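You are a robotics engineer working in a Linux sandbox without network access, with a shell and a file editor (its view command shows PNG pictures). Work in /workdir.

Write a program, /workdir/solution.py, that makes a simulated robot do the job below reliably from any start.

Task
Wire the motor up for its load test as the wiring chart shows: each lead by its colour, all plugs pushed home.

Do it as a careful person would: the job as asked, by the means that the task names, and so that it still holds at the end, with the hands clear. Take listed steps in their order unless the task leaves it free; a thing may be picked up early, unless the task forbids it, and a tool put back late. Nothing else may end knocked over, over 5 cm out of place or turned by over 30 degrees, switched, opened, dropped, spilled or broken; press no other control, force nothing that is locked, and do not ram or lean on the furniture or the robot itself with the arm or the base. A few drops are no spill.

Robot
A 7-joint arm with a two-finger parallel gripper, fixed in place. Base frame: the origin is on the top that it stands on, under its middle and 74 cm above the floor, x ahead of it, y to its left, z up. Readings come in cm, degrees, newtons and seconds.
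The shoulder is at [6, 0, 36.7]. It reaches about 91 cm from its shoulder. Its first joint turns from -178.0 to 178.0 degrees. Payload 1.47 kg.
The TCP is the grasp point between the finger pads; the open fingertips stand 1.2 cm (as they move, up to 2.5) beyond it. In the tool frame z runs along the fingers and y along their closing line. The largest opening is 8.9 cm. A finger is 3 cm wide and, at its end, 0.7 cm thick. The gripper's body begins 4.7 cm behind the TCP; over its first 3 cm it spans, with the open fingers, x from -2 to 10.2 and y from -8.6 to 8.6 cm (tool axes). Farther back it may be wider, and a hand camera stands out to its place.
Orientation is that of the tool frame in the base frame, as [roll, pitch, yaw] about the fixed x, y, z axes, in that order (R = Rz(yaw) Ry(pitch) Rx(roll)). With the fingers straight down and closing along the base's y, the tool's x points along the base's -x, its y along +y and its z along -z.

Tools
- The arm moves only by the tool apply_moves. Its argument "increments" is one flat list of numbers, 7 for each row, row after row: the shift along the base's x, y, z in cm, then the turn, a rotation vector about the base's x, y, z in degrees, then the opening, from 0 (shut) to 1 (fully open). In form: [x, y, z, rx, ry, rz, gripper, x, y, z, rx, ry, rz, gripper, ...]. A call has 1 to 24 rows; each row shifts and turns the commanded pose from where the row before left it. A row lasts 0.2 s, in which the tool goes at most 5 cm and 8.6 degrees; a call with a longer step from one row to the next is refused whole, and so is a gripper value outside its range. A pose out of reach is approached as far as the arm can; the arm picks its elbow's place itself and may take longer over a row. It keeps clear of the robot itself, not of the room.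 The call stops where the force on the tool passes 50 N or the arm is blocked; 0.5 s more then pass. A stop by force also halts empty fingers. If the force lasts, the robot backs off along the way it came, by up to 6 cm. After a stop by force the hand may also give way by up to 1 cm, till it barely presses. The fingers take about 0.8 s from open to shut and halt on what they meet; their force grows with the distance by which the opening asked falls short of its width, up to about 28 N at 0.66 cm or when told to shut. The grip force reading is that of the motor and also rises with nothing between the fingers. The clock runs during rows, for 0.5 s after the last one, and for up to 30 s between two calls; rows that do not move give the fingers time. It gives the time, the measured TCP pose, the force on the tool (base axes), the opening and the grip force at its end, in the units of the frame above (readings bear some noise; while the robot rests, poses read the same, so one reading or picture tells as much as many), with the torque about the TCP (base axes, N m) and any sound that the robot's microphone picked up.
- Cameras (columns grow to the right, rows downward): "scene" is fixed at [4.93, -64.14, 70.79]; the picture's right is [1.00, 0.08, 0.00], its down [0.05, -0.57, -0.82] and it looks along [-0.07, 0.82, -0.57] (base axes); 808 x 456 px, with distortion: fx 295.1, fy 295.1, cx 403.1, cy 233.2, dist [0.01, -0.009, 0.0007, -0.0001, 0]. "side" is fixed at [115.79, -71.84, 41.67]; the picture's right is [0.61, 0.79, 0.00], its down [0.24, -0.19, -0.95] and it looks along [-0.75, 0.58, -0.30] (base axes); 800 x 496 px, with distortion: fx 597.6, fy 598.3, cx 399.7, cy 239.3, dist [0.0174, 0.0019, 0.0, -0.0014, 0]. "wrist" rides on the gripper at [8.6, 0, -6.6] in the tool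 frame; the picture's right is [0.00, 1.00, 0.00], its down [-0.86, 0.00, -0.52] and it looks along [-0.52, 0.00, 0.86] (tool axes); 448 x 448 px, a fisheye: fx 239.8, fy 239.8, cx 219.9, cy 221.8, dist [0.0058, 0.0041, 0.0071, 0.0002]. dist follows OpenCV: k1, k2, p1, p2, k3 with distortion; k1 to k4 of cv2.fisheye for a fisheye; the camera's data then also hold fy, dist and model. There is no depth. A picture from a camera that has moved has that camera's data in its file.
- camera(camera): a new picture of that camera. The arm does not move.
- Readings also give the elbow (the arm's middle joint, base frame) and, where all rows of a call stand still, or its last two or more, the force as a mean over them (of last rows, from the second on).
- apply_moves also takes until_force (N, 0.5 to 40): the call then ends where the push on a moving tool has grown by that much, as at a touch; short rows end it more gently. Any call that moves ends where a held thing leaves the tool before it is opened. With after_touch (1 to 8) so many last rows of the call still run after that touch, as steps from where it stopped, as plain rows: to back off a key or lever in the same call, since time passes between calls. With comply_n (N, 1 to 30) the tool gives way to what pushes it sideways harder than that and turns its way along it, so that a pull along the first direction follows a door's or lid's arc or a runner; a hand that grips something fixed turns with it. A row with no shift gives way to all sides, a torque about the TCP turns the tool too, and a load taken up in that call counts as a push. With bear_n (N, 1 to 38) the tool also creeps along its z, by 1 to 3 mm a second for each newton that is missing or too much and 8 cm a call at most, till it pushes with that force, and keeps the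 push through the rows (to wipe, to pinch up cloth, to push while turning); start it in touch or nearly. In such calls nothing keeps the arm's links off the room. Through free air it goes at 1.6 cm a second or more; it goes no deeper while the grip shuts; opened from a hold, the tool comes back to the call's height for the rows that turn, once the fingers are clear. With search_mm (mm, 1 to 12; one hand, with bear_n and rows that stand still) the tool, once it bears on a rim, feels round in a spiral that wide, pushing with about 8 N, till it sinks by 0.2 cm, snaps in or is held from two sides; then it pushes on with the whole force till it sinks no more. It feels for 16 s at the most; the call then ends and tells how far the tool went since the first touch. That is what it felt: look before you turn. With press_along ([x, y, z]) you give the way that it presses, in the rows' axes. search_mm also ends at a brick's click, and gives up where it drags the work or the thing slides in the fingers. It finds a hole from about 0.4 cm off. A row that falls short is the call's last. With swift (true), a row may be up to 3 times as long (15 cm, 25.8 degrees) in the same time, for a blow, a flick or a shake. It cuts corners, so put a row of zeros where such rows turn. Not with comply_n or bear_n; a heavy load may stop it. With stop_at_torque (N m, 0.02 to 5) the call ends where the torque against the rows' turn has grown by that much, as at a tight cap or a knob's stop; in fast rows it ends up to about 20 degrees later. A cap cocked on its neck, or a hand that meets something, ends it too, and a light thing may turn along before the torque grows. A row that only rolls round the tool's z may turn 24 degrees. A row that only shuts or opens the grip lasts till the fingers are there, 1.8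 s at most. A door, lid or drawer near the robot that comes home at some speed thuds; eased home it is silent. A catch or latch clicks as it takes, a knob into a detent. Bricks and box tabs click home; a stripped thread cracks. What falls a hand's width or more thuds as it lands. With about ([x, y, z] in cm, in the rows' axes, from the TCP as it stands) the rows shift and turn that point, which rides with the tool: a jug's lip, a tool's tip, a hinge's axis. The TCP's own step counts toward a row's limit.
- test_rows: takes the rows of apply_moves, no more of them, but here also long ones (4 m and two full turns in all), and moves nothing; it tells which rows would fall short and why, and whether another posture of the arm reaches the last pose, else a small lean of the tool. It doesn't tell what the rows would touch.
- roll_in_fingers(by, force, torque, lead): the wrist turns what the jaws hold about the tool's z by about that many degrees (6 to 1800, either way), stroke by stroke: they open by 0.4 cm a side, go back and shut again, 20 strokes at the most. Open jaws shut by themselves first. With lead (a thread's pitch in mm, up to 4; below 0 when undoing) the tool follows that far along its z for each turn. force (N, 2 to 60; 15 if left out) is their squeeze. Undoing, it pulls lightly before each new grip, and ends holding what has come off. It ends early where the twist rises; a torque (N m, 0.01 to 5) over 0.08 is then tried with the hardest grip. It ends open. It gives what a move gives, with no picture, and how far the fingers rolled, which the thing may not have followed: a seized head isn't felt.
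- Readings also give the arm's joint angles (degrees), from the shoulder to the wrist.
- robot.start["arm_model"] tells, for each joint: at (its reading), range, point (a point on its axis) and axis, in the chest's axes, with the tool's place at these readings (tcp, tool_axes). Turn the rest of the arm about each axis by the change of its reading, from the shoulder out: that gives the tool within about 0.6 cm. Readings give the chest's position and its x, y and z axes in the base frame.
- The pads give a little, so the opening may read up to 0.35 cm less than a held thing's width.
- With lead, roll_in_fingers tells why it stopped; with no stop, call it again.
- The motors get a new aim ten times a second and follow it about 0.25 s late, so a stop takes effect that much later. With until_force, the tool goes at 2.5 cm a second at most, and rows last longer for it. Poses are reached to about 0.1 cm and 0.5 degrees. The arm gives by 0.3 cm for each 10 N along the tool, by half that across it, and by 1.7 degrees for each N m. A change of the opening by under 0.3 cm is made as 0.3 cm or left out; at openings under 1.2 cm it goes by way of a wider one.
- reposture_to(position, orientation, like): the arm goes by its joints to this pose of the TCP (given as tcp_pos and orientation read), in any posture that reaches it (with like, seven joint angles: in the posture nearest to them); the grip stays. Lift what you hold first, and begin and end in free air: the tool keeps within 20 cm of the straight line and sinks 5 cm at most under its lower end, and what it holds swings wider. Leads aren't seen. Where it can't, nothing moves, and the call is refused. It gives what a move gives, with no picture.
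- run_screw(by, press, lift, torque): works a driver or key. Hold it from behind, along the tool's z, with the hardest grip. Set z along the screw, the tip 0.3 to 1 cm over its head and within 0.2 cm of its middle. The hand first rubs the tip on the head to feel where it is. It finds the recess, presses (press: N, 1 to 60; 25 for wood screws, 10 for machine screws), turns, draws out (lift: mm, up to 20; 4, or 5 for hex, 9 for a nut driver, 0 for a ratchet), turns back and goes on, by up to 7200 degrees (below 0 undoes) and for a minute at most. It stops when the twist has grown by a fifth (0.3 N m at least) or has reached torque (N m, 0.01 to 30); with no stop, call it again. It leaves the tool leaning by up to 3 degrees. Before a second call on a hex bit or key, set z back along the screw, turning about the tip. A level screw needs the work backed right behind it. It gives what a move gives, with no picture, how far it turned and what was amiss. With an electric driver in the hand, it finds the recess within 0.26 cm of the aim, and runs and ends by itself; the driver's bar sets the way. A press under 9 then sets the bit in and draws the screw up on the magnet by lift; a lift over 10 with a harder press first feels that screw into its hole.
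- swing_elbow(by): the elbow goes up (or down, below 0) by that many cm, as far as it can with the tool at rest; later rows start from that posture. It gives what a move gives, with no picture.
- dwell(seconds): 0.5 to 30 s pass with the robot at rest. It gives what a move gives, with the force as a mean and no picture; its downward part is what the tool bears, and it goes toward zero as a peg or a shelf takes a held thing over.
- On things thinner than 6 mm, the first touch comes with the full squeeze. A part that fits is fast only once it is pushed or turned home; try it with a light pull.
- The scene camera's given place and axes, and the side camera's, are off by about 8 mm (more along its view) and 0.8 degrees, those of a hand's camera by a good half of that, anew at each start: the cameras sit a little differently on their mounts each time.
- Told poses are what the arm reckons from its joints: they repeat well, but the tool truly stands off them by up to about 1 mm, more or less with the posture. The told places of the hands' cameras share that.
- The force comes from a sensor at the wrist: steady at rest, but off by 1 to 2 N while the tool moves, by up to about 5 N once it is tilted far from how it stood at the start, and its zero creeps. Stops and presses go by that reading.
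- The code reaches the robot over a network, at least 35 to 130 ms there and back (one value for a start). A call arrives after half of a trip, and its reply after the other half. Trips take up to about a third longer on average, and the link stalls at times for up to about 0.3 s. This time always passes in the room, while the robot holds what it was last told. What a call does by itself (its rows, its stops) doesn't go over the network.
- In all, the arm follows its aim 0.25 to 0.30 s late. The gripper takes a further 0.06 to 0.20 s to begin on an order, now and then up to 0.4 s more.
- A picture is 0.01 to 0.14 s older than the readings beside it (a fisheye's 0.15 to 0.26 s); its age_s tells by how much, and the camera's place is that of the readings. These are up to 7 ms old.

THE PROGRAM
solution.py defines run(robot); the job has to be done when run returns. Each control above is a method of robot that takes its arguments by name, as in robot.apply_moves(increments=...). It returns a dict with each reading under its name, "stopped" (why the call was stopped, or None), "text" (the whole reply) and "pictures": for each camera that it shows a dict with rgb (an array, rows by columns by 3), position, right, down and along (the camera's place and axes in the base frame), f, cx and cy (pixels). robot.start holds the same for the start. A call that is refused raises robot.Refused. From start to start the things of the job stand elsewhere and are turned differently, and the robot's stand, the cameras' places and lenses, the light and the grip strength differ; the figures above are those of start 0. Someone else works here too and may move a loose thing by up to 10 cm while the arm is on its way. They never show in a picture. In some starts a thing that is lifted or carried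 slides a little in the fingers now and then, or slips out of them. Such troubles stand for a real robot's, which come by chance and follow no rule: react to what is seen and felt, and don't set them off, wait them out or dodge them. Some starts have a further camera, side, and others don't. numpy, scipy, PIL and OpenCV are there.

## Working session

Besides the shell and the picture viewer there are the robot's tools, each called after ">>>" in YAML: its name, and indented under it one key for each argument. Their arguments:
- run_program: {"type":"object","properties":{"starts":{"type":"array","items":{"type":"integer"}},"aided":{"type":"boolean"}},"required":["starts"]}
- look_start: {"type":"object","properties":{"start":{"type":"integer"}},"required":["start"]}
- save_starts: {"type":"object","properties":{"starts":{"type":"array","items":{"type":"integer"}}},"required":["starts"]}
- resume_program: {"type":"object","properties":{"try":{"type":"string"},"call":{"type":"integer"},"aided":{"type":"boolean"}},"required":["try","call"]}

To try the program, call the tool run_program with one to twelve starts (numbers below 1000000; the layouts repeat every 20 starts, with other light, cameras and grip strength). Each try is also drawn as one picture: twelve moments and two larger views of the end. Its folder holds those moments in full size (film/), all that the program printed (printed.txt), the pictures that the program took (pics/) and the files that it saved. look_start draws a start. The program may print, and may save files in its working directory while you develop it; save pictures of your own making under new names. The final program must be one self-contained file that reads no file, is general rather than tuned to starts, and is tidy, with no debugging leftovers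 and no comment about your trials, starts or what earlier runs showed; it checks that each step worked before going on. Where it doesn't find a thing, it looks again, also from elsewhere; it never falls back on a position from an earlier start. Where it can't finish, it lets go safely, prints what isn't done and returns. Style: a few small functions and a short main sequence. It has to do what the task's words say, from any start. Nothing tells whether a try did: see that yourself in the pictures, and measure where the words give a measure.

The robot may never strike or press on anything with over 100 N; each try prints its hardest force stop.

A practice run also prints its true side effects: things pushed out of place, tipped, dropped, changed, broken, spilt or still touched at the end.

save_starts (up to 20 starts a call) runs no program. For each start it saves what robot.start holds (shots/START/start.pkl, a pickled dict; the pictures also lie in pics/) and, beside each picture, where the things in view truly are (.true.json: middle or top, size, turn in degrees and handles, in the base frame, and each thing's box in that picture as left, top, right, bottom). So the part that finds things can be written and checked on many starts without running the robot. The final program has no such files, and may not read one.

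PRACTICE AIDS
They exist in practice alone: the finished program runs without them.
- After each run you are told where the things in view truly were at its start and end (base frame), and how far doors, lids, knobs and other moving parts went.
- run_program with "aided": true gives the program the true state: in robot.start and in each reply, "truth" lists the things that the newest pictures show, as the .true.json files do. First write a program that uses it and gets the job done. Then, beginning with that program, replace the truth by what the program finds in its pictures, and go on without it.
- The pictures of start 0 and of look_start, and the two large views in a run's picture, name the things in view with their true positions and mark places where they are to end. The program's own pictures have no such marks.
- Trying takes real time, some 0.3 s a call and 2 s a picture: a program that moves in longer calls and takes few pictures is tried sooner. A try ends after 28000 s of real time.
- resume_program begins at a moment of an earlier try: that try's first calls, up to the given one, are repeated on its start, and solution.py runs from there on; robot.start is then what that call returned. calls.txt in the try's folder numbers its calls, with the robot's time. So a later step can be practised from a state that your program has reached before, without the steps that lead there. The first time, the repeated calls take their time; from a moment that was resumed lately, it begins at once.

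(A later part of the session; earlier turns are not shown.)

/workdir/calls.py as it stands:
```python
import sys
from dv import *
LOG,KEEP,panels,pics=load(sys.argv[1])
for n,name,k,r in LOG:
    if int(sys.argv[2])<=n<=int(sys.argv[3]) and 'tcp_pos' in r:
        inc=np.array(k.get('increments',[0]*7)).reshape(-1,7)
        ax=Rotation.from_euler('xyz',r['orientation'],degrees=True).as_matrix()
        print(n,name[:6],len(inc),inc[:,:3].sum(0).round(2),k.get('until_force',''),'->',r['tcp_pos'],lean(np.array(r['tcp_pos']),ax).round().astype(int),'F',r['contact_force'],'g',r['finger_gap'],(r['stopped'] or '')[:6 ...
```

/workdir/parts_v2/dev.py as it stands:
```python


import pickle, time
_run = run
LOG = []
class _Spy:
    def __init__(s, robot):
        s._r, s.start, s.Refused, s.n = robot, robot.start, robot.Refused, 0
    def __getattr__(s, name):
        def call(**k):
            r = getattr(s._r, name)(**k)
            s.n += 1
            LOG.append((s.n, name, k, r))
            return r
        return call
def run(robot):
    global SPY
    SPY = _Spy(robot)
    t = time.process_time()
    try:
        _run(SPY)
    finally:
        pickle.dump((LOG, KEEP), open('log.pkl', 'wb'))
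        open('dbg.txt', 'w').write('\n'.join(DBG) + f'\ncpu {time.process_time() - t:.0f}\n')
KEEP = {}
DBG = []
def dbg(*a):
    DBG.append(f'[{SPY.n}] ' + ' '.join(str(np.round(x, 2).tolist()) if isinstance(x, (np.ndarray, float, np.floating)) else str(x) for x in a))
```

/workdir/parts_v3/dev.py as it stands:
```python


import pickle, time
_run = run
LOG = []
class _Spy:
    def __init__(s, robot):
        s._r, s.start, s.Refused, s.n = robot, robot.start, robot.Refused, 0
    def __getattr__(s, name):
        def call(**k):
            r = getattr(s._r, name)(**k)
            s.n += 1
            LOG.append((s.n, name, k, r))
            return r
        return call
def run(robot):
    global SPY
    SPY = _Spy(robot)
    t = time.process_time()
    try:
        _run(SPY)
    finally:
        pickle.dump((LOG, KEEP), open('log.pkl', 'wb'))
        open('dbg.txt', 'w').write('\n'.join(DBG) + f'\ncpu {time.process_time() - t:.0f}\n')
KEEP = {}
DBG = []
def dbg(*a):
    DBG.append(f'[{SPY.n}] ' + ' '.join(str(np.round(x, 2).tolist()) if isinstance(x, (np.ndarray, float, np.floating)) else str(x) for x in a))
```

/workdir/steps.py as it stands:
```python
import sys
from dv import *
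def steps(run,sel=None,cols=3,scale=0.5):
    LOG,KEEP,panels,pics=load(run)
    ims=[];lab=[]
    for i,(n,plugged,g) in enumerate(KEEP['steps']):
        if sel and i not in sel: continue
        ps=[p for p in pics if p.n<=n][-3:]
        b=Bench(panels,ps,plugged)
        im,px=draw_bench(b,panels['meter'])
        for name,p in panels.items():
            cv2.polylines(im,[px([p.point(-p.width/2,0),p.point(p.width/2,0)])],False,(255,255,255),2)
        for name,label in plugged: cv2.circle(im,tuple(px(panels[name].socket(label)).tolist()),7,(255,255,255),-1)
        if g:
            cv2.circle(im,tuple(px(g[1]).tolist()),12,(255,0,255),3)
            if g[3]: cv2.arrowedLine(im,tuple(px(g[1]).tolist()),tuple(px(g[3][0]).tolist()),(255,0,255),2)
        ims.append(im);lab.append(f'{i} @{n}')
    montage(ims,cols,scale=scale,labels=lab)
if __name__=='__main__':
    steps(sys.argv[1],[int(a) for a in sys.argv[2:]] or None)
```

```bash
cd /workdir; cat runs/023_start*/dbg.txt | grep refused | sed 's/.*\] \([a-zA-Z]\)/\1/' | cut -c1-150 | sort | uniq -c | sort -rn | head -5; grep -h "refused" runs/023_start22/dbg.txt runs/023_start39/dbg.txt runs/023_start28/dbg.txt | cut -c1-70 | sed -n '1,4p;12,19p'; grep "GRIP green drag\|  gap" runs/023_start26/dbg.txt | tail -26 | head -8 | cut -c1-120; python steps.py 023_start26 14 15 16 24 25 26
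```

```text
     55 it found no way there; nothing moved
[40] NOTE refused reposture_to [54.31, -48.89, 27.03] it found no way 
[70] NOTE refused reposture_to [26.4, -14.47, 27.02] it found no way t
[87] NOTE refused reposture_to [26.4, -14.47, 27.06] it found no way t
[99] NOTE refused reposture_to [24.25, -15.82, 26.98] it found no way 
[1068] NOTE refused reposture_to [26.4, -14.47, 26.99] it found no way
[40] NOTE refused reposture_to [72.86, -10.15, 27.14] it found no way 
[112] NOTE refused reposture_to [18.83, -19.85, 27.07] it found no way
[181] NOTE refused reposture_to [20.41, -17.61, 27.0] it found no way 
[729] NOTE refused reposture_to [24.17, -13.92, 27.01] it found no way
[754] NOTE refused reposture_to [23.3, -12.91, 27.05] it found no way 
[779] NOTE refused reposture_to [27.19, -10.94, 27.04] it found no way
[40] NOTE refused reposture_to [72.44, -16.15, 27.01] it found no way 
[277]   gap 1.35
[335]   gap 1.35
[356]   gap 1.39
[381]   gap 1.32
[431]   gap 1.32
[478]   gap 1.35
[518]   gap 1.32
[543]   gap 1.32
```

View /workdir/view/a.png

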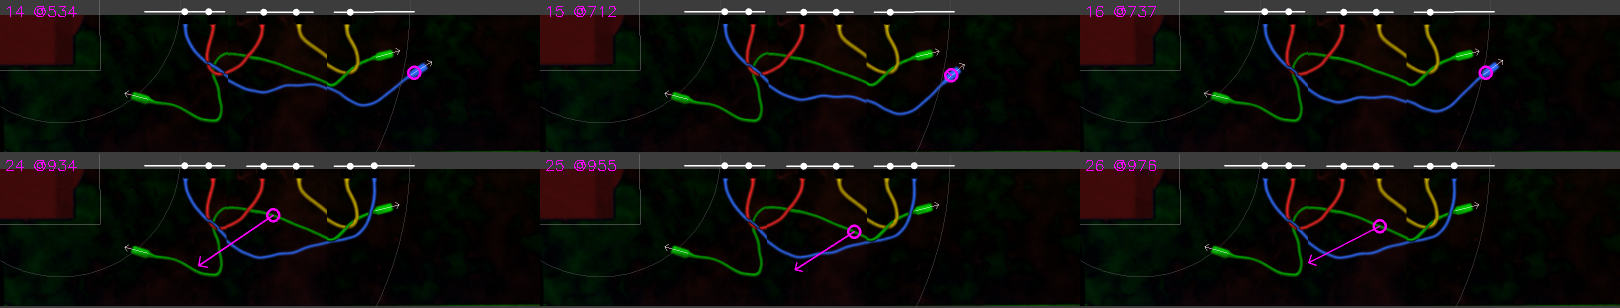

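```bash
cd /workdir; ls; wc -l parts/*.py solution.py; cat parts/p1.py
```

```text
__pycache__
all.pkl
build.sh
cal0.pkl
calls.py
dv.py
ed.py
geo.py
head.py
inhand.pkl
jt.py
mont.py
parts
parts_v2
parts_v3
pics
pk.py
push.py
runs
shots
solution.py
start0
steps.py
summ.py
t1.py
t10.py
t11.py
t12.py
t13.py
t14.py
t15.py
t16.py
t2.py
t3.py
t4.py
t5.py
t6.py
t7.py
t8.py
t9.py
v1.py
v3.py
v4dev.py
v5dev.py
view
    67 parts/dev.py
   260 parts/p1.py
   135 parts/p2.py
   181 parts/p3.py
   378 parts/p4.py
    20 parts/probe1.py
    24 parts/probe2.py
    21 parts/probe3.py
    10 parts/probe4.py
    43 parts/probe5.py
  1021 solution.py
  2160 total
"""Wires the motor for its load test: finds the sockets, then plugs in each lead as the chart shows.

Lengths are in cm, angles in degrees and forces in N. A yaw is the way that a plug's pin points.
"""
from collections import namedtuple
from contextlib import contextmanager
from itertools import product

import cv2
import numpy as np
from scipy import ndimage
from scipy.optimize import least_squares
from scipy.sparse import csgraph
from scipy.spatial import ConvexHull, cKDTree
from scipy.spatial.transform import Rotation
from scipy.special import expit

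# The wiring chart: each lead's left and right socket, the short leads first.
CHART = {
    "red": (("supply", "L"), ("meter", "IN")),
    "yellow": (("meter", "OUT"), ("motor", "L")),
    "blue": (("supply", "N"), ("motor", "N")),
    "green": (("supply", "E"), ("motor", "E")),
}
SOCKETS = [socket for pair in CHART.values() for socket in pair]
# The boxes from left to right: their width, and their sockets to the right of the panel's middle.
BOXES = {
    "supply": (16.0, {"E": -4.8, "N": 0.0, "L": 4.8}),
    "meter": (13.2, {"IN": -3.2, "OUT": 3.2}),
    "motor": (16.0, {"L": -4.8, "N": 0.0, "E": 4.8}),
}
SOCKET_Z = 4.2
BENCH_DEPTH = 28.0  # from the panels to the front edge
# The leads' colours against the bench's: the logarithms of red over green and of blue over green.
HUES = {"red": (1.58, 0.24), "yellow": (0.57, -1.3), "blue": (-0.24, 0.84), "green": (-0.66, -0.46)}
PLUG_WIDTH, PLUG_BODY, PLUG_PIN, PLUG_SLEEVE, CABLE_TOP = 1.3, 3.2, 1.6, 1.0, 0.38
HOME = 0.45  # a plug that seems to stand farther out of its socket is not home

UP = np.array([0.0, 0.0, 1.0])
SHOULDER = np.array([6.0, 0.0, 36.7])
STAND = (np.array([0, 5, 0]), np.eye(3), (15.2, 19.7, 11.2))  # its middle, axes and half sizes
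FLANGE, WRIST = 24.7, 7.6  # from the TCP back to the flange, and from there aside to the wrist
REACH, FOLDED, COLUMN = 63.3, 21.5, 9.5  # the shoulder's most to the wrist, least to the flange and to the hand
LEAST_TWIST = -25.0
FULL_GAP, FINGER_TIP, FINGER_HALF = 8.9, 2.5, 1.5
# The hand as blocks in the tool frame: x from and to, z from and to, half its width, and how that grows with the gap.
HAND = ((-1.5, 1.5, -0.5, 2.5, 0.7, 0.5), (-1.5, 1.5, -3.0, -1.0, 2.8, 0.5), (-2.0, 2.0, -6.0, -3.5, 5.3, 0.45),
        (-3.8, 3.8, -20.0, -7.5, 5.3, 0), (-5.6, -3.8, -12.0, -8.4, 2.5, 0), (3.8, 10.8, -12.0, -5.5, 1.8, 0))

TILT, RAKE_ROLL = 17.0, 42.0  # how the fingers lean to keep the hand off the panels
TRAVEL_Z, SURVEY_Z, CARRY_Z, GRIP_Z = 27.0, 20.0, 6.0, 0.1
PLUG_GAP, CABLE_GAP = 2.3, 1.6  # how far the fingers open for them
GRIP_BACK = 1.85  # from the front of a plug to the middle of the fingertips
CELL = 0.1  # the grain of the view from above
MOST_GRIPS = 70
# Where the pin feels for its socket: to the left of the aim, and above it.
POKES = ((0, 0), (0, 0.22), (-0.2, 0.11), (0, -0.22), (0.2, 0.11), (-0.2, -0.11), (0.2, -0.11))
# Places from which to look for the boxes: bearing and distance from the shoulder, and the camera's yaw.
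LOOKOUTS = ((-58, 42, 60), (-38, 52, 85), (-68, 55, 45), (-20, 50, 95), (-85, 42, 10), (15, 45, 130), (50, 45, 160))
# Rounds of close views of a panel: from how far aside, out and up, and with what tilt and roll.
CLOSE_VIEWS = (((0, 12, 14, 10, 0), (-25, 9, 9, 25, 0), (30, 13, 12, 0, 15)), ((0, 14, 11, 17, 0), (15, 10, 16, 0, 0)))

# A loose end of a lead: its path runs from the plug on, and its anchor is the other plug if that is in.
End = namedtuple("End", "colour socket path yaw anchor")
# A way to take hold of an end, the function that uses it, and the pose in which the hand lets go.
Grip = namedtuple("Grip", "cost use end tcp axes gap target")


class Trouble(Exception):
    """A step did not work."""


@contextmanager
def reported():
    """Ends a block at its first trouble, and says what that was."""
    try:
        yield
    except Trouble as trouble:
        print("Trouble:", trouble)


# ---- Geometry

def heading(degrees):
    angle = np.radians(degrees)
    return np.stack([np.cos(angle), np.sin(angle), 0 * angle], -1)


def bearing(vector):
    return np.degrees(np.arctan2(vector[..., 1], vector[..., 0]))


def wrap(degrees):
    return (degrees + 180) % 360 - 180


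def at_height(point, z):
    return np.array([point[0], point[1], z])


def lattice(*values):
    return np.array(list(product(*values)), float)


def distances(things, points):
    """How far each point is from the nearest of the things, seen from above."""
    return cKDTree(np.vstack([np.reshape(things, (-1, 3)), [1000, 0, 0]])[:, :2]).query(points[..., :2])[0]


def twist(point, yaw):
    """The yaw against the way out from the shoulder, within the range that the wrist can turn through."""
    return (yaw - bearing(point - SHOULDER) - LEAST_TWIST) % 360 + LEAST_TWIST


def level_axes(yaw):
    """Columns: ahead, left and up."""
    return Rotation.from_euler("z", yaw, degrees=True).as_matrix()


def tool_axes(yaw, tilt=0.0, roll=0.0):
    """Fingers down, the camera behind them and looking along yaw; tilt leans the fingers ahead, roll to the left."""
    angles = np.stack(np.broadcast_arrays(yaw, roll, -tilt), -1)
    return Rotation.from_euler("ZXY", angles, degrees=True).as_matrix() * [-1, 1, -1]


def lean(position, axes):
    """The yaw, tilt and roll of a pose, the yaw counted as the wrist can turn."""
    yaw, roll, pitch = Rotation.from_matrix(axes * [-1, 1, -1]).as_euler("ZXY", degrees=True)
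    return np.array([bearing(position - SHOULDER) + twist(position, yaw), -pitch, roll])


def reach_room(tcps, axes):
    """For poses of the hand, how many cm are to spare before the arm is stretched, folded or twisted too far."""
    flanges = tcps - FLANGE * axes[..., 2] - SHOULDER
    along, turn = (flanges * axes[..., 2]).sum(-1), twist(tcps, bearing(-axes[..., 0]))
    return np.min([REACH - np.hypot(along, np.sqrt((flanges ** 2).sum(-1) - along ** 2) - WRIST),
                   np.linalg.norm(flanges[..., :2], axis=-1) - FOLDED, (turn - 6) / 10, (325 - turn) / 10], 0)


def tcp_over(tips, axes, height=0.0):
    """Where the TCP is when the shut fingertips stand that high over these points of the bench."""
    corner = FINGER_HALF * abs(axes[..., 2, :1]) + 0.7 * abs(axes[..., 2, 1:2])
    return tips * [1, 1, 0] - FINGER_TIP * axes[..., 2] + UP * (corner + height)


def plug_grip(fronts, yaws):
    """The poses in which plugs that lie so are taken for plugging in; a plug's front is the face with the pin."""
    axes = tool_axes(yaws, TILT)
    return tcp_over(fronts - GRIP_BACK * heading(yaws), axes, GRIP_Z), axes


def held_plug(position, axes):
    """The front and axes of a plug that sits in the fingers as it was taken from the bare bench."""
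    level = axes @ tool_axes(0, TILT).T
    return position + level @ (UP * PLUG_WIDTH / 2 - plug_grip(np.zeros(3), 0)[0]), level


# ---- The camera and the arm

class Picture:
    """A picture of the wrist camera; mount corrects the camera's told place (shift, rotation vector)."""

    def __init__(self, data, mount):
        self.data, self.rgb = data, data["rgb"].astype(np.float32)
        self.grey = self.rgb.mean(2)
        self.told = Rotation.from_matrix(np.column_stack([data["right"], data["down"], data["along"]])).as_matrix()
        self.centre, self.focus = np.array([data["cx"], data["cy"]]), np.array([data["f"], data["fy"]])
        self.angles = np.linspace(0, 2, 2000)
        self.radii = self.angles * np.polyval([*data["dist"][::-1], 1], self.angles ** 2)
        self.remount(mount)

    def remount(self, mount):
        self.position = self.data["position"] + self.told @ mount[:3]
        self.axes = self.told @ Rotation.from_rotvec(mount[3:]).as_matrix()

    def project(self, points):
        local = (points - self.position) @ self.axes
        off = np.hypot(local[..., 0], local[..., 1]) + 1e-9
        radius = np.interp(np.arctan2(off, local[..., 2]), self.angles, self.radii)
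        return self.centre + self.focus * local[..., :2] * (radius / off)[..., None]

    def on_level(self, pixels, z):
        """The points at height z that the pixels show."""
        flat = (pixels - self.centre) / self.focus
        radius = np.linalg.norm(flat, axis=-1, keepdims=True) + 1e-9
        angle = np.interp(radius, self.radii, self.angles)
        rays = np.concatenate([flat / radius * np.sin(angle), np.cos(angle)], -1) @ self.axes.T
        return self.position + rays * (z - self.position[2]) / np.minimum(rays[..., 2:], -1e-3)

    def sample(self, image, points):
        """The values of an image of this picture's size at these points; 0 outside."""
        pixels = self.project(points).astype(np.float32)
        values = cv2.remap(image, pixels.reshape(-1, points.shape[-2], 2), None, cv2.INTER_LINEAR)
        return values.reshape(points.shape[:-1] + image.shape[2:])


class Arm:
    """Moves the robot and keeps its newest readings. Moves tell whether a touch that was asked for ended them."""

    def __init__(self, robot):
        self.robot, self.mount, self.grip, self.heard = robot, np.zeros(6), 1.0, ""
        self.note(robot.start)

    def note(self, reply):
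        self.reply, self.position, self.gap = reply, np.array(reply["tcp_pos"]), reply["finger_gap"]
        self.axes = Rotation.from_euler("xyz", reply["orientation"], degrees=True).as_matrix()
        self.heard += str(reply.get("heard", ""))
        stopped = reply.get("stopped")
        if stopped and "as was asked" not in stopped:
            raise Trouble("the arm was " + stopped)

    def look(self):
        self.note(self.robot.dwell(seconds=0.5))
        return Picture(self.robot.camera(camera="wrist")["pictures"]["wrist"], self.mount)

    def rows(self, steps, hold=0, **options):
        """Runs steps of (shift, turn), then holds still for some rows."""
        steps = [*steps] + [np.zeros(6)] * hold
        for first in range(0, len(steps), 24):
            flat = [float(value) for step in steps[first:first + 24] for value in (*step, self.grip)]
            try:
                self.note(self.robot.apply_moves(increments=flat, **options))
            except self.robot.Refused as refusal:
                raise Trouble(f"a move was refused: {refusal}") from refusal
            if self.reply["stopped"]:
                return True
        return False

    def shift(self, by, stride=4.0, **options):
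        count = int(np.linalg.norm(by) / stride) + 1
        return self.rows([np.r_[by, 0, 0, 0] / count] * count, **options)

    def set_gap(self, gap):
        self.grip = gap / FULL_GAP
        self.rows([], hold=3)

    def go(self, position, axes, stride=4.0, **options):
        """Goes straight to the pose, turning the way that the wrist allows."""
        start, end = lean(self.position, self.axes), lean(position, axes)
        by_joints = bearing(self.position - SHOULDER) + 180 - self.reply["joint angles"][6]
        start[0] += 360 * round((by_joints - start[0]) / 360)
        count = int(max(np.linalg.norm(position - self.position) / stride, abs(end - start).sum() / 8)) + 1
        frames = Rotation.from_matrix(tool_axes(*np.linspace(start, end, count + 1).T))
        turns = (frames[1:] * frames[:-1].inv()).as_rotvec(degrees=True)
        return self.rows([np.r_[(position - self.position) / count, turn] for turn in turns], **options)

    def travel(self, position, axes, height=TRAVEL_Z):
        """Goes to the pose by way of a safe height, where the arm takes up a posture with its elbow on top."""
        if self.position[2] < height - 0.5 and self.shift(UP * (height - self.position[2]), until_force=10):
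            raise Trouble("the hand met something on its way up")
        above = at_height(position, max(self.position[2], position[2]))
        turn, reach = bearing(position - SHOULDER), distances(SHOULDER, position) - 38
        like = np.array([turn, 1.8 * reach, 0, 145 - 2 * reach, 0, 45, min(180 + turn - lean(position, axes)[0], 170)])
        angles = Rotation.from_matrix(axes).as_euler("xyz", degrees=True)
        try:
            self.note(self.robot.reposture_to(position=above.tolist(), orientation=angles.tolist(), like=like.tolist()))
        except self.robot.Refused:
            self.go(above, axes)
        if above[2] > position[2] + 0.5 and self.go(position, axes, until_force=8):
            raise Trouble("the hand met something on its way down")
```

```bash
cd /workdir; cat parts/p4.py
```

```text
# ---- Choosing what to do next

def crowding(bench, end, tcp, axes, gap):
    """The cost of a grip for what else the fingers would meet there: other leads, or a loop of the same one."""
    beside = tcp + lattice((-1.2, 0, 1.2), (-gap / 2 - 0.4, gap / 2 + 0.4), [FINGER_TIP]) @ axes.T
    rooms = [bench.finger_room(end, tcp, axes, gap), distances(bench.cable[end.colour], beside).min() - 0.15]
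    if gap == PLUG_GAP:
        rooms.append(distances(bench.flat_things(end), end.path[1:6]).min() - 0.35)
    elif end.anchor is not None:
        rooms.append((distances(end.anchor, tcp) - 7) / 10)
    return 0 if min(rooms) > 0 else 9 - 5 * min(rooms)


def within_leash(end, spot, places):
    """Whether a spot of the lead can be brought to these places while its other end stays in its socket."""
    if end.anchor is None:
        return np.full(len(places), True)
    leash = max(np.linalg.norm(end.path[spot] - end.anchor), (len(end.path) - spot) / 2 - 7)
    return np.linalg.norm(places - end.anchor, axis=1) < leash


def cable_spots(end):
    """The places along a lead's path that are bare cable."""
    return range(12, min(len(end.path) - (11 if end.anchor is None else 3), 70))


def clear_spots(bench, end):
    """Fronts, yaws and costs of the places near its socket where a plug could be laid and then taken well."""
    hole = hole_of(bench.panels, end.socket) * [1, 1, 0]
    grid = lattice(range(-21, -4, 2), range(-18, 19, 2), range(-60, 91, 30))
    fronts, yaws = hole + (grid * [1, 1, 0]) @ bench.row.axes.T, bench.row.yaw + grid[:, 2]
    poses = plug_grip(fronts, yaws)
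    bodies = fronts[:, None] - np.linspace(-1.5, 4.5, 7)[:, None] * heading(yaws)[:, None]
    room = np.min([bench.arm_room(*poses, PLUG_GAP) - 0.5, bench.finger_room(end, *poses, PLUG_GAP),
                   distances(bench.flat_things(end), bodies).min(1) - 0.3,
                   distances(bench.raised[end.colour], bodies).min(1) - 2.5], 0)
    bend = abs(wrap(yaws - bearing(fronts - end.path[min(30, len(end.path) - 1)]))) + abs(wrap(yaws - end.yaw)) / 2
    costs = (2 * np.maximum(1.2 - room, 0) + 0.003 * bend + 0.02 * distances(end.path[0], fronts)
             + 0.02 * distances(hole, fronts) + 50 * ~within_leash(end, 0, fronts))
    best = np.argsort(costs)[:200]
    return fronts[best], yaws[best], costs[best]


def plan_plug_in(bench, end):
    """The grip with which a plug goes straight from where it lies into its socket."""
    tcp, axes = plug_grip(end.path[0], end.yaw)
    if bench.arm_room(tcp, axes, PLUG_GAP) > 0 and lean(tcp, axes)[0] - bench.row.yaw < 170:
        yield Grip(crowding(bench, end, tcp, axes, PLUG_GAP), plug_in, end, tcp, axes, PLUG_GAP, None)


def plan_move(bench, end):
    """Grips that take a plug to a clear spot: upright and above the cables round it, or leaning for more reach."""
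    fronts, yaws, costs = clear_spots(bench, end)
    turns = wrap(yaws - end.yaw)
    for yaw, tilt in product((end.yaw, end.yaw + 180), (0, 20, -20, -35)):
        axes = tool_axes(yaw, tilt)
        tips = end.path[0] - PLUG_BODY / 2 * heading(end.yaw) + 1.9 * axes[:, 2]
        tcp = tcp_over(tips, axes, GRIP_Z if tilt else CABLE_TOP + 0.02)
        if bench.arm_room(tcp, axes, PLUG_GAP) < 0:
            continue
        targets = fronts + level_axes(turns[:, None]) @ (tcp - end.path[0] * [1, 1, 0])
        fine = (abs(turns) < 150) & (abs(twist(targets, yaw + turns) - twist(tcp, yaw) - turns) < 90)
        for share, lift in ((0.25, CARRY_Z), (0.5, CARRY_Z), (0.75, CARRY_Z), (1, 0)):
            way = tcp + share * (targets - tcp) + lift * UP
            fine &= bench.arm_room(way, tool_axes(yaw + share * turns, tilt), PLUG_GAP) > 0
        if fine.any():
            best = fine.argmax()
            yield Grip(costs[best] + 0.01 * abs(tilt) + crowding(bench, end, tcp, axes, PLUG_GAP), move, end,
                       tcp, axes, PLUG_GAP, (targets[best], tool_axes(yaw + turns[best], tilt)))


def plan_drag(bench, end):
    """Pulls on the cable, which make the plug trail along to where the hand can get at it."""
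    pulls, angles = lattice(range(4, 19, 2), range(-105, 106, 15)).T
    for spot, flip in product(cable_spots(end)[::3], (0, 180)):
        point, yaw = end.path[spot], bearing(end.path[spot - 3] - end.path[spot + 3]) + flip
        tcp, axes = tcp_over(point, tool_axes(yaw)), tool_axes(yaw)
        if bench.arm_room(tcp, axes, CABLE_GAP) < 0:
            continue
        length = np.linalg.norm(end.path[0] - point) + (3 if end.yaw is None else 0)
        ways = bearing(point - end.path[0]) + angles
        targets = tcp + pulls[:, None] * heading(ways)
        yaws = ways + 180 - 2 * np.degrees(np.arctan(np.tan(np.radians(angles / 2)) * np.exp(-pulls / max(length, 4))))
        plugs = targets + (length - PLUG_BODY / 2) * heading(yaws)
        fine = (bench.arm_room(targets, tool_axes(yaws + flip), CABLE_GAP) > 0) & within_leash(end, spot, targets)
        fine &= (abs(twist(targets, yaws + flip) - twist(tcp, yaw)) < 150) & (bench.out(targets) < BENCH_DEPTH - 6)
        room = np.min([bench.out(plugs) - 9, 23 - abs(distances(SHOULDER, plugs) - 50),
                       distances(end.path[3], plugs) - 5, distances(bench.tall_things(end), plugs) - 4], 0)
        way = distances(bench.tall_things(end), np.linspace(tcp, targets, 9)[1:]).min(0) - 2.5
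        costs = 0.08 * pulls + 0.1 * length + 0.005 * abs(angles) + np.maximum(-room, 0) / 2 + np.maximum(-way, 0)
        if fine.any():
            best = np.where(fine, costs, np.inf).argmin()
            yield Grip(costs[best] + crowding(bench, end, tcp, axes, CABLE_GAP), drag, end, tcp, axes, CABLE_GAP,
                       (targets[best], tool_axes(yaws[best] + flip)))


def plan_rake(bench, end):
    """Strokes of the shut fingers, set down behind the cable, that bring a lead away from the panels."""
    ahead = bench.row.axes[:, 0]
    for spot, behind, tilt in product(cable_spots(end), (1.35, 0.9), (0, -20)):
        axes, out = tool_axes(bench.row.yaw + 90, tilt, -RAKE_ROLL), bench.out(end.path[spot])
        tcp = tcp_over(end.path[spot] + behind * ahead, axes)
        target = tcp - (10 - out) * ahead
        if out < 7 and bench.arm_room(tcp, axes, 0) > -0.15 and bench.arm_room(target, axes, 0) > 0:
            cost = 0.06 * spot + 5 * (1.35 - behind) + 0.05 * abs(tilt) + crowding(bench, end, tcp, axes, 0)
            yield Grip(cost, rake, end, tcp, axes, 0, (target, axes))


def home_pose(panels, socket):
    """The hand's pose with its plug home; it rolls about the pin where the arm would be stretched or folded."""
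    options = (tool_axes(panels[socket[0]].yaw, TILT, roll) for roll in (0, 7, -7))
    poses = [(hole_of(panels, socket) - held_plug(np.zeros(3), axes)[0], axes) for axes in options]
    return max(poses, key=lambda pose: min(reach_room(*pose), 0.5))


def unplug_grip(bench, end, socket):
    """The grip that takes a plug out of its socket and lays it on the open bench."""
    (home, axes), ahead = home_pose(bench.panels, socket), bench.row.axes[:, 0]
    target = plug_grip(hole_of(bench.panels, socket) - 14 * ahead, bench.row.yaw)
    return Grip(0, unplug, end, home - bench.plugged[socket] * ahead, axes, PLUG_GAP, target)


def plan_unplug(bench, end):
    """The last resort: the lead's other plug comes out again and draws the lead away from the panels."""
    return [unplug_grip(bench, end, socket) for socket in CHART[end.colour] if socket in bench.plugged]


def best_grip(bench, end, tried):
    """The simplest way to get on with an end, or None; a grip costs more each time that its like has been tried."""
    plans = ((0, plan_plug_in), (3, plan_move), (7, plan_drag), (8.5, plan_rake), (30, plan_unplug))
    grips = []
    for effort, plan in plans[2 * (end.yaw is None):]:
        for grip in plan(bench, end) if all(effort < known.cost for known in grips) else ():
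            earlier = [old.tcp for old in tried if old.use is grip.use and old.end[:2] == end[:2]]
            repeats = sum(5 if distances(grip.tcp, tcp) < 2.5 else 1 for tcp in earlier)
            grips.append(grip._replace(cost=effort + grip.cost + repeats))
    return min(grips, key=lambda grip: grip.cost, default=None)


def turn_of(bench, grip):
    """The lowest goes first: plugs that are hard to get at, before other leads hem them in; then the short leads."""
    end, rank = grip.end, list(CHART).index(grip.end.colour)
    if grip.cost > 7:
        return grip.cost + rank - 20
    # A plug waits for the other one of its lead if it would come to hang over that.
    apart = distances(end.path[-1], hole_of(bench.panels, end.socket)) if end.anchor is None else 20
    return grip.cost + 5 * rank + 0.6 * max(17 - apart, 0) + 0.01 * apart


def choose_grip(bench, tried):
    """What to do next, or None. A plug that is in its socket but not home comes out for a fresh try."""
    for socket in bench.missing:
        if socket in bench.plugged and sum(old.use is unplug and old.end.socket == socket for old in tried) < 3:
            return unplug_grip(bench, End(None, socket, None, None, None), socket)
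    grips = [best_grip(bench, end, tried) for colour in CHART for end in bench.loose_ends(colour)]
    return min(filter(None, grips), key=lambda grip: turn_of(bench, grip), default=None)


# ---- Handling the leads

def aim(bench, picture, grip):
    """The pose of a grip, set right by a close picture."""
    end, tcp, axes = grip.end, None, grip.axes
    if grip.gap == PLUG_GAP:
        front, level = at_height(end.path[0], PLUG_WIDTH / 2), level_axes(end.yaw)
        values, misfit = fit_plug(picture, bench.row, end.colour, front, level, [1, 1, 0.001, 20, 0.01])
        if misfit < 0.25:
            turn = level_axes(values[3])
            tcp, axes = front + level @ values[:3] + turn @ (grip.tcp - front), turn @ axes
    else:
        cable = Bench(bench.panels, [picture], bench.plugged).cable[end.colour]
        part = cable[distances(grip.tcp, cable) < 1.6]
        if len(part) > 50:
            tcp = at_height(part.mean(0), grip.tcp[2])
    if tcp is None or bench.arm_room(tcp, axes, grip.gap) < -0.7:
        raise Trouble(f"the {end.colour} lead does not lie as it seemed to")
    return tcp, axes


def come_down(arm, tcp, axes):
    if not arm.go(tcp + 1.5 * UP, axes, until_force=5):
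        arm.go(tcp, axes, stride=0.2, until_force=3)
    if np.linalg.norm(arm.position - tcp) > 0.35:
        raise Trouble("the fingers did not get all the way down")


def shut(arm, gap):
    """Shuts the fingers and checks that they hold a plug, or a cable, as the gap suits."""
    arm.set_gap(0)
    if not (1.1 < arm.gap < 2.0 if gap == PLUG_GAP else 0.1 < arm.gap < 1.0):
        arm.set_gap(gap)
        raise Trouble("the fingers missed the lead")


def take(arm, bench, grip):
    arm.set_gap(grip.gap)
    arm.travel(grip.tcp + CARRY_Z * UP, grip.axes)
    come_down(arm, *aim(bench, arm.look(), grip))
    shut(arm, grip.gap)


def carry(arm, position, axes, force=7):
    if arm.go(position, axes, until_force=force):
        raise Trouble("the lead is caught")


def lay_down(arm, tcp, axes):
    """Sets the held plug on the bench and opens the fingers."""
    carry(arm, tcp + CARRY_Z * UP, axes)
    if not arm.go(tcp + 1.5 * UP, axes, until_force=5):
        arm.go(tcp, axes, stride=0.2, until_force=2)
    arm.set_gap(PLUG_GAP)


def move(arm, bench, grip):
    take(arm, bench, grip)
    carry(arm, arm.position + CARRY_Z * UP, arm.axes)
    lay_down(arm, *grip.target)


def drag(arm, bench, grip):
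    """Pulls the cable, then goes back a little, off any other cable that the fingers have pushed along."""
    take(arm, bench, grip)
    target, axes = grip.target
    carry(arm, arm.position + 2 * UP, grip.axes)
    carry(arm, target + 2 * UP, axes)
    carry(arm, arm.position + 1.5 * heading(bearing(grip.tcp - target)), axes)


def rake(arm, bench, grip):
    """Sets the shut fingers down between the cable and the panel, and draws them out just over the bench."""
    arm.set_gap(0)
    arm.travel(grip.tcp + CARRY_Z * UP - 2 * bench.row.axes[:, 0], grip.axes)
    come_down(arm, grip.tcp + 0.05 * UP, grip.axes)
    carry(arm, arm.position + 0.12 * UP, grip.axes)
    carry(arm, at_height(grip.target[0], arm.position[2]), grip.axes, force=14)
    carry(arm, arm.position + UP + bench.row.axes[:, 0], grip.axes)


def unplug(arm, bench, grip):
    arm.set_gap(grip.gap)
    arm.travel(grip.tcp + CARRY_Z * UP, grip.axes)
    come_down(arm, grip.tcp, grip.axes)
    shut(arm, grip.gap)
    arm.shift(-4 * bench.row.axes[:, 0], stride=0.4)
    lay_down(arm, *grip.target)


def press_in(arm, hole, ahead, pin):
    """Pushes the pin at the hole, giving way to the side, and tells whether it snapped home; if not, backs off."""
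    arm.rows([], hold=3)
    start, rest, rest_torque = arm.position, np.array(arm.reply["mean force"]), np.array(arm.reply["ft_torque"])
    force, moment, arm.heard = np.zeros(3), np.zeros(3), ""
    for _ in range(24):
        push = -force @ ahead
        step = (-push / 26 if "snap" in arm.heard else 0.3) * ahead + 0.03 * (force + push * ahead)
        turn = np.clip(8 * (moment - (moment @ ahead) * ahead), -1.5, 1.5)
        arm.rows([np.r_[step, turn]], hold=2, about=(hole - arm.position).tolist())
        force = arm.reply["mean force"] - rest
        moment = arm.reply["ft_torque"] - rest_torque - np.cross(hole + 0.4 * ahead - arm.position, force) / 100
        depth = (arm.position + arm.axes @ pin - hole) @ ahead
        if "snap" in arm.heard:
            if -force @ ahead < 5:
                break
        elif -force @ ahead > np.interp(depth, (0.15, 0.6), (9, 28)) or depth > PLUG_PIN + 0.8:
            break
    if "snap" not in arm.heard:
        arm.shift(((start - arm.position) @ ahead + force @ ahead / 12) * ahead, stride=0.6)
    return "snap" in arm.heard


def insert(arm, bench, end):
    """Sees how the plug sits in the fingers, then feels for the socket until the plug snaps home."""
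    hole, frame = hole_of(bench.panels, end.socket), bench.panels[end.socket[0]].axes
    picture, (front, level), ahead = arm.look(), held_plug(arm.position, arm.axes), frame[:, 0]
    (_, left, up, _, pitch), misfit = fit_plug(picture, bench.row, end.colour, front, level, [0.002, 0.3, 1, 0.01, 20])
    # The picture tells the height less well than the fingers do, so a small rise counts only in part.
    rise = up - 0.65 * np.clip(up, -0.3, 0.3) + PLUG_PIN * np.radians(pitch)
    if misfit > 0.15 or abs(rise) > 0.7 or not -12 < pitch < 9:
        return False
    pin = (front + level @ [PLUG_PIN, 0.85 * left, rise] - arm.position) @ arm.axes
    # The pin starts a degree up, as the arm gives by that much under the push.
    axes = tool_axes(bearing(ahead), TILT + 1 - min(0.6 * pitch, 4), lean(arm.position, arm.axes)[2])
    for aside, above in POKES:
        carry(arm, hole + frame @ [-0.5, aside, above] - axes @ pin, axes)
        if press_in(arm, hole, ahead, pin):
            return True
    return False


def plug_in(arm, bench, grip):
    """Carries a plug to its socket and pushes it home; if it won't go, lays it down for a fresh grip."""
    end, ahead = grip.end, bench.row.axes[:, 0]
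    home, axes = home_pose(bench.panels, end.socket)
    take(arm, bench, grip)
    carry(arm, arm.position + CARRY_Z * UP, arm.axes)
    carry(arm, arm.position - max(9 - bench.out(arm.position), 0) * ahead, arm.axes)
    carry(arm, home - 7 * ahead + 3 * UP, axes)
    carry(arm, home - 3 * ahead, axes)
    if insert(arm, bench, end):
        arm.set_gap(PLUG_GAP)
        arm.shift(-0.5 * ahead)
        return
    fronts, yaws, _ = clear_spots(bench, end)
    carry(arm, home - 7 * ahead + 3 * UP, axes)
    lay_down(arm, *plug_grip(fronts[0], yaws[0]))
    raise Trouble(f"the {end.colour} plug did not go in")


def let_go(arm):
    """Lays down what the fingers hold and lifts the hand; if a cable hangs on it, goes back and gives that slack."""
    if arm.grip == 0 and arm.gap > 0.1:
        arm.shift(UP * (tcp_over(arm.position, arm.axes, 0.2)[2] - arm.position[2]), stride=0.4, until_force=3)
        arm.set_gap(PLUG_GAP if arm.gap > 1 else CABLE_GAP)
    low, axes = arm.position + 1.5 * UP, arm.axes
    for _ in range(4):
        if not arm.shift(UP * max(TRAVEL_Z - arm.position[2], 0.1), until_force=5):
            return
        pull = np.array(arm.reply["contact_force"])
        arm.go(low, axes, until_force=8)
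        low = arm.position + 3 * heading(bearing(pull - arm.reply["contact_force"]))
        arm.go(low, axes, until_force=5)
    raise Trouble("the hand is caught in a lead")


# ---- The job

def survey(arm, row, out):
    """Pictures from above, taken along the row of boxes and that far in front of it."""
    pictures = []
    for place in sorted(row.point(np.array([-23, -1, 20]), SURVEY_Z, out), key=lambda p: distances(arm.position, p)):
        while distances(SHOULDER, place) < 25:
            place = place - 0.5 * row.axes[:, 1]
        arm.travel(place, tool_axes(row.yaw, -10), SURVEY_Z if pictures else TRAVEL_Z)
        pictures.append(arm.look())
    return pictures


def look_over(arm, panels, tried):
    """The bench as it is now and the next grip; looks from more places if a plug is missing and no grip is seen."""
    pictures = []
    for out in (4.5, 12):
        pictures += survey(arm, panels["meter"], out)
        bench = Bench(panels, pictures, plugs_in_sockets(panels, pictures, tried))
        grip = choose_grip(bench, tried)
        if grip or not bench.missing:
            break
    return bench, grip


def wire_up(arm, panels):
    """Looks and takes the next grip until there is none; gives the sockets in which no plug is home."""
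    tried, missing = [], SOCKETS
    for grips_left in range(MOST_GRIPS, -1, -1):
        with reported():
            bench, grip = look_over(arm, panels, tried)
            missing = bench.missing
            if not grip or not grips_left:
                break
            tried.append(grip)
            grip.use(arm, bench, grip)
        with reported():
            let_go(arm)
    return missing


def run(robot):
    arm, missing = Arm(robot), SOCKETS
    with reported():
        panels = find_panels(arm)
        missing = wire_up(arm, panels)
        arm.travel(panels["meter"].point(0, 30, 15), tool_axes(panels["meter"].yaw))
    for box, label in missing:
        print(f"Not done: no plug is home in socket {label} of the {box}.")
    if not missing:
        print("All eight plugs are home.")
```

```bash
cd /workdir; cat parts/dev.py; grep -n "gap" runs/023_start26/dbg.txt | sed -n 1,60p; python calls.py 023_start26 790 800
```

```text
import pickle, time, sys
LOG, KEEP, DBG = [], {'steps': []}, []
class _Spy:
    def __init__(s, robot):
        s._r, s.start, s.Refused, s.n = robot, robot.start, robot.Refused, 0
    def __getattr__(s, name):
        def call(**k):
            try:
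                r = getattr(s._r, name)(**k)
            except s.Refused as e:
                dbg('NOTE refused', name, np.array(k.get('position', 0)), str(e)[:150])
                raise
            s.n += 1
            LOG.append((s.n, name, k, r))
            return r
        return call
def dbg(*a):
    DBG.append(f'[{SPY.n}] ' + ' '.join(str(np.round(x, 2).tolist()) if isinstance(x, (np.ndarray, float, np.floating)) else str(x) for x in a))
def _after(name):
    def deco(hook):
        f = globals()[name]
        def g(*a, **k):
            r = f(*a, **k)
            hook(r, *a, **k)
            return r
        globals()[name] = g
    return deco
@_after('measure_panels')
def _(panels, arm, *a):
    KEEP['mount'] = arm.mount; KEEP['panels'] = {n: [*p.middle[:2], p.yaw] for n, p in panels.items()}
@_after('choose_grip')
def _(grip, bench, tried):
    KEEP['steps'].append([SPY.n, dict(bench.plugged), grip and (grip.end.colour, grip.tcp, 0, grip.target)])
    if grip:
        dbg('GRIP', grip.end.colour, grip.use.__name__, grip.end.socket, 'cost', grip.cost, grip.tcp, lean(grip.tcp, grip.axes), 'n', len(bench.plugged))
    else:
        dbg('END', 8 - len(bench.missing), 'short', max([0., *bench.plugged.values()]))
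@_after('fit_plug')
def _(r, picture, row, colour, *a):
    dbg('  fit', sys._getframe(2).f_code.co_name, colour, r[0], r[1])
@_after('shut')
def _(r, arm, gap):
    dbg('  gap', arm.gap)
@_after('press_in')
def _(r, arm, hole, ahead, pin):
    k = -1 if r else -2
    rs = [x[3] for x in LOG[-12:] if 'mean force' in x[3]]
    dbg('  poke', r, 'F', max(-np.dot(x['mean force'], ahead) for x in rs), 'd', (np.array(LOG[k][3]['tcp_pos']) + arm.axes @ pin - hole) @ ahead)
@_after('let_go')
def _(r, arm):
    if LOG[-2][2].get('until_force') == 5 and LOG[-3][2].get('until_force') == 8 and LOG[-4][3].get('stopped'):
        dbg('NOTE hooked')
def _init(s, *a):
    Exception.__init__(s, *a); dbg('TROUBLE', *a)
Trouble.__init__ = _init
_run = run
def run(robot):
    global SPY, print
    SPY, t = _Spy(robot), time.process_time()
    print = lambda *a: None
    try:
        _run(SPY)
    finally:
        pickle.dump((LOG, KEEP), open('log.pkl', 'wb'))
        open('dbg.txt', 'w').write('\n'.join(DBG) + f'\ncpu {time.process_time() - t:.0f}\n')
6:[129]   gap 0.23
9:[154]   gap 0.36
12:[179]   gap 1.32
22:[252]   gap 1.32
26:[277]   gap 1.35
34:[335]   gap 1.35
41:[356]   gap 1.39
47:[381]   gap 1.32
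56:[431]   gap 1.32
65:[478]   gap 1.35
75:[518]   gap 1.32
83:[543]   gap 1.32
101:[721]   gap 1.32
110:[746]   gap 1.32
208:[1027]   gap 0.26
217:[1052]   gap 1.32
236:[1150]   gap 1.32
249:[1190]   gap 1.32
790 repost 1 [0 0 0]  -> [56.81, -15.03, 27.04] [158   0   0] F [0.1, 0.6, -1.6] g 1.65 
791 apply_ 5 [ -0.04  -0.03 -18.54] 8 -> [56.71, -15.1, 8.44] [158   0   0] F [0.3, 0.4, -1.6] g 1.65 
792 dwell 1 [0 0 0]  -> [56.71, -15.1, 8.46] [158   0   0] F [0.3, 0.6, -1.7] g 1.65 
794 apply_ 2 [ 0.06  0.05 -4.46] 5 -> [56.77, -15.04, 3.91] [158   0   0] F [0.3, 0.7, -1.8] g 1.65 
795 apply_ 8 [ 0.   -0.01 -1.41] 3 -> [56.79, -15.05, 2.59] [158   0   0] F [0.4, 0.8, -1.4] g 1.65 
796 apply_ 3 [0. 0. 0.]  -> [56.78, -15.05, 2.58] [158   0   0] F [0.2, 1.0, -1.4] g 0.0 
797 apply_ 3 [0. 0. 0.]  -> [56.78, -15.05, 2.57] [158   0   0] F [0.2, 0.8, -1.4] g 1.58 
798 apply_ 7 [ 0.    0.   24.43] 5 -> [56.79, -15.05, 26.97] [158   0   0] F [0.4, 0.8, -1.9] g 1.58 
799 repost 1 [0 0 0]  -> [48.92, -6.44, 26.95] [ 90 -10   0] F [0.3, 0.8, -1.8] g 1.58 
800 apply_ 2 [ 0.01 -0.01 -6.95] 8 -> [48.93, -6.46, 19.98] [ 90 -10   0] F [0.5, 0.7, -1.7] g 1.58 
```

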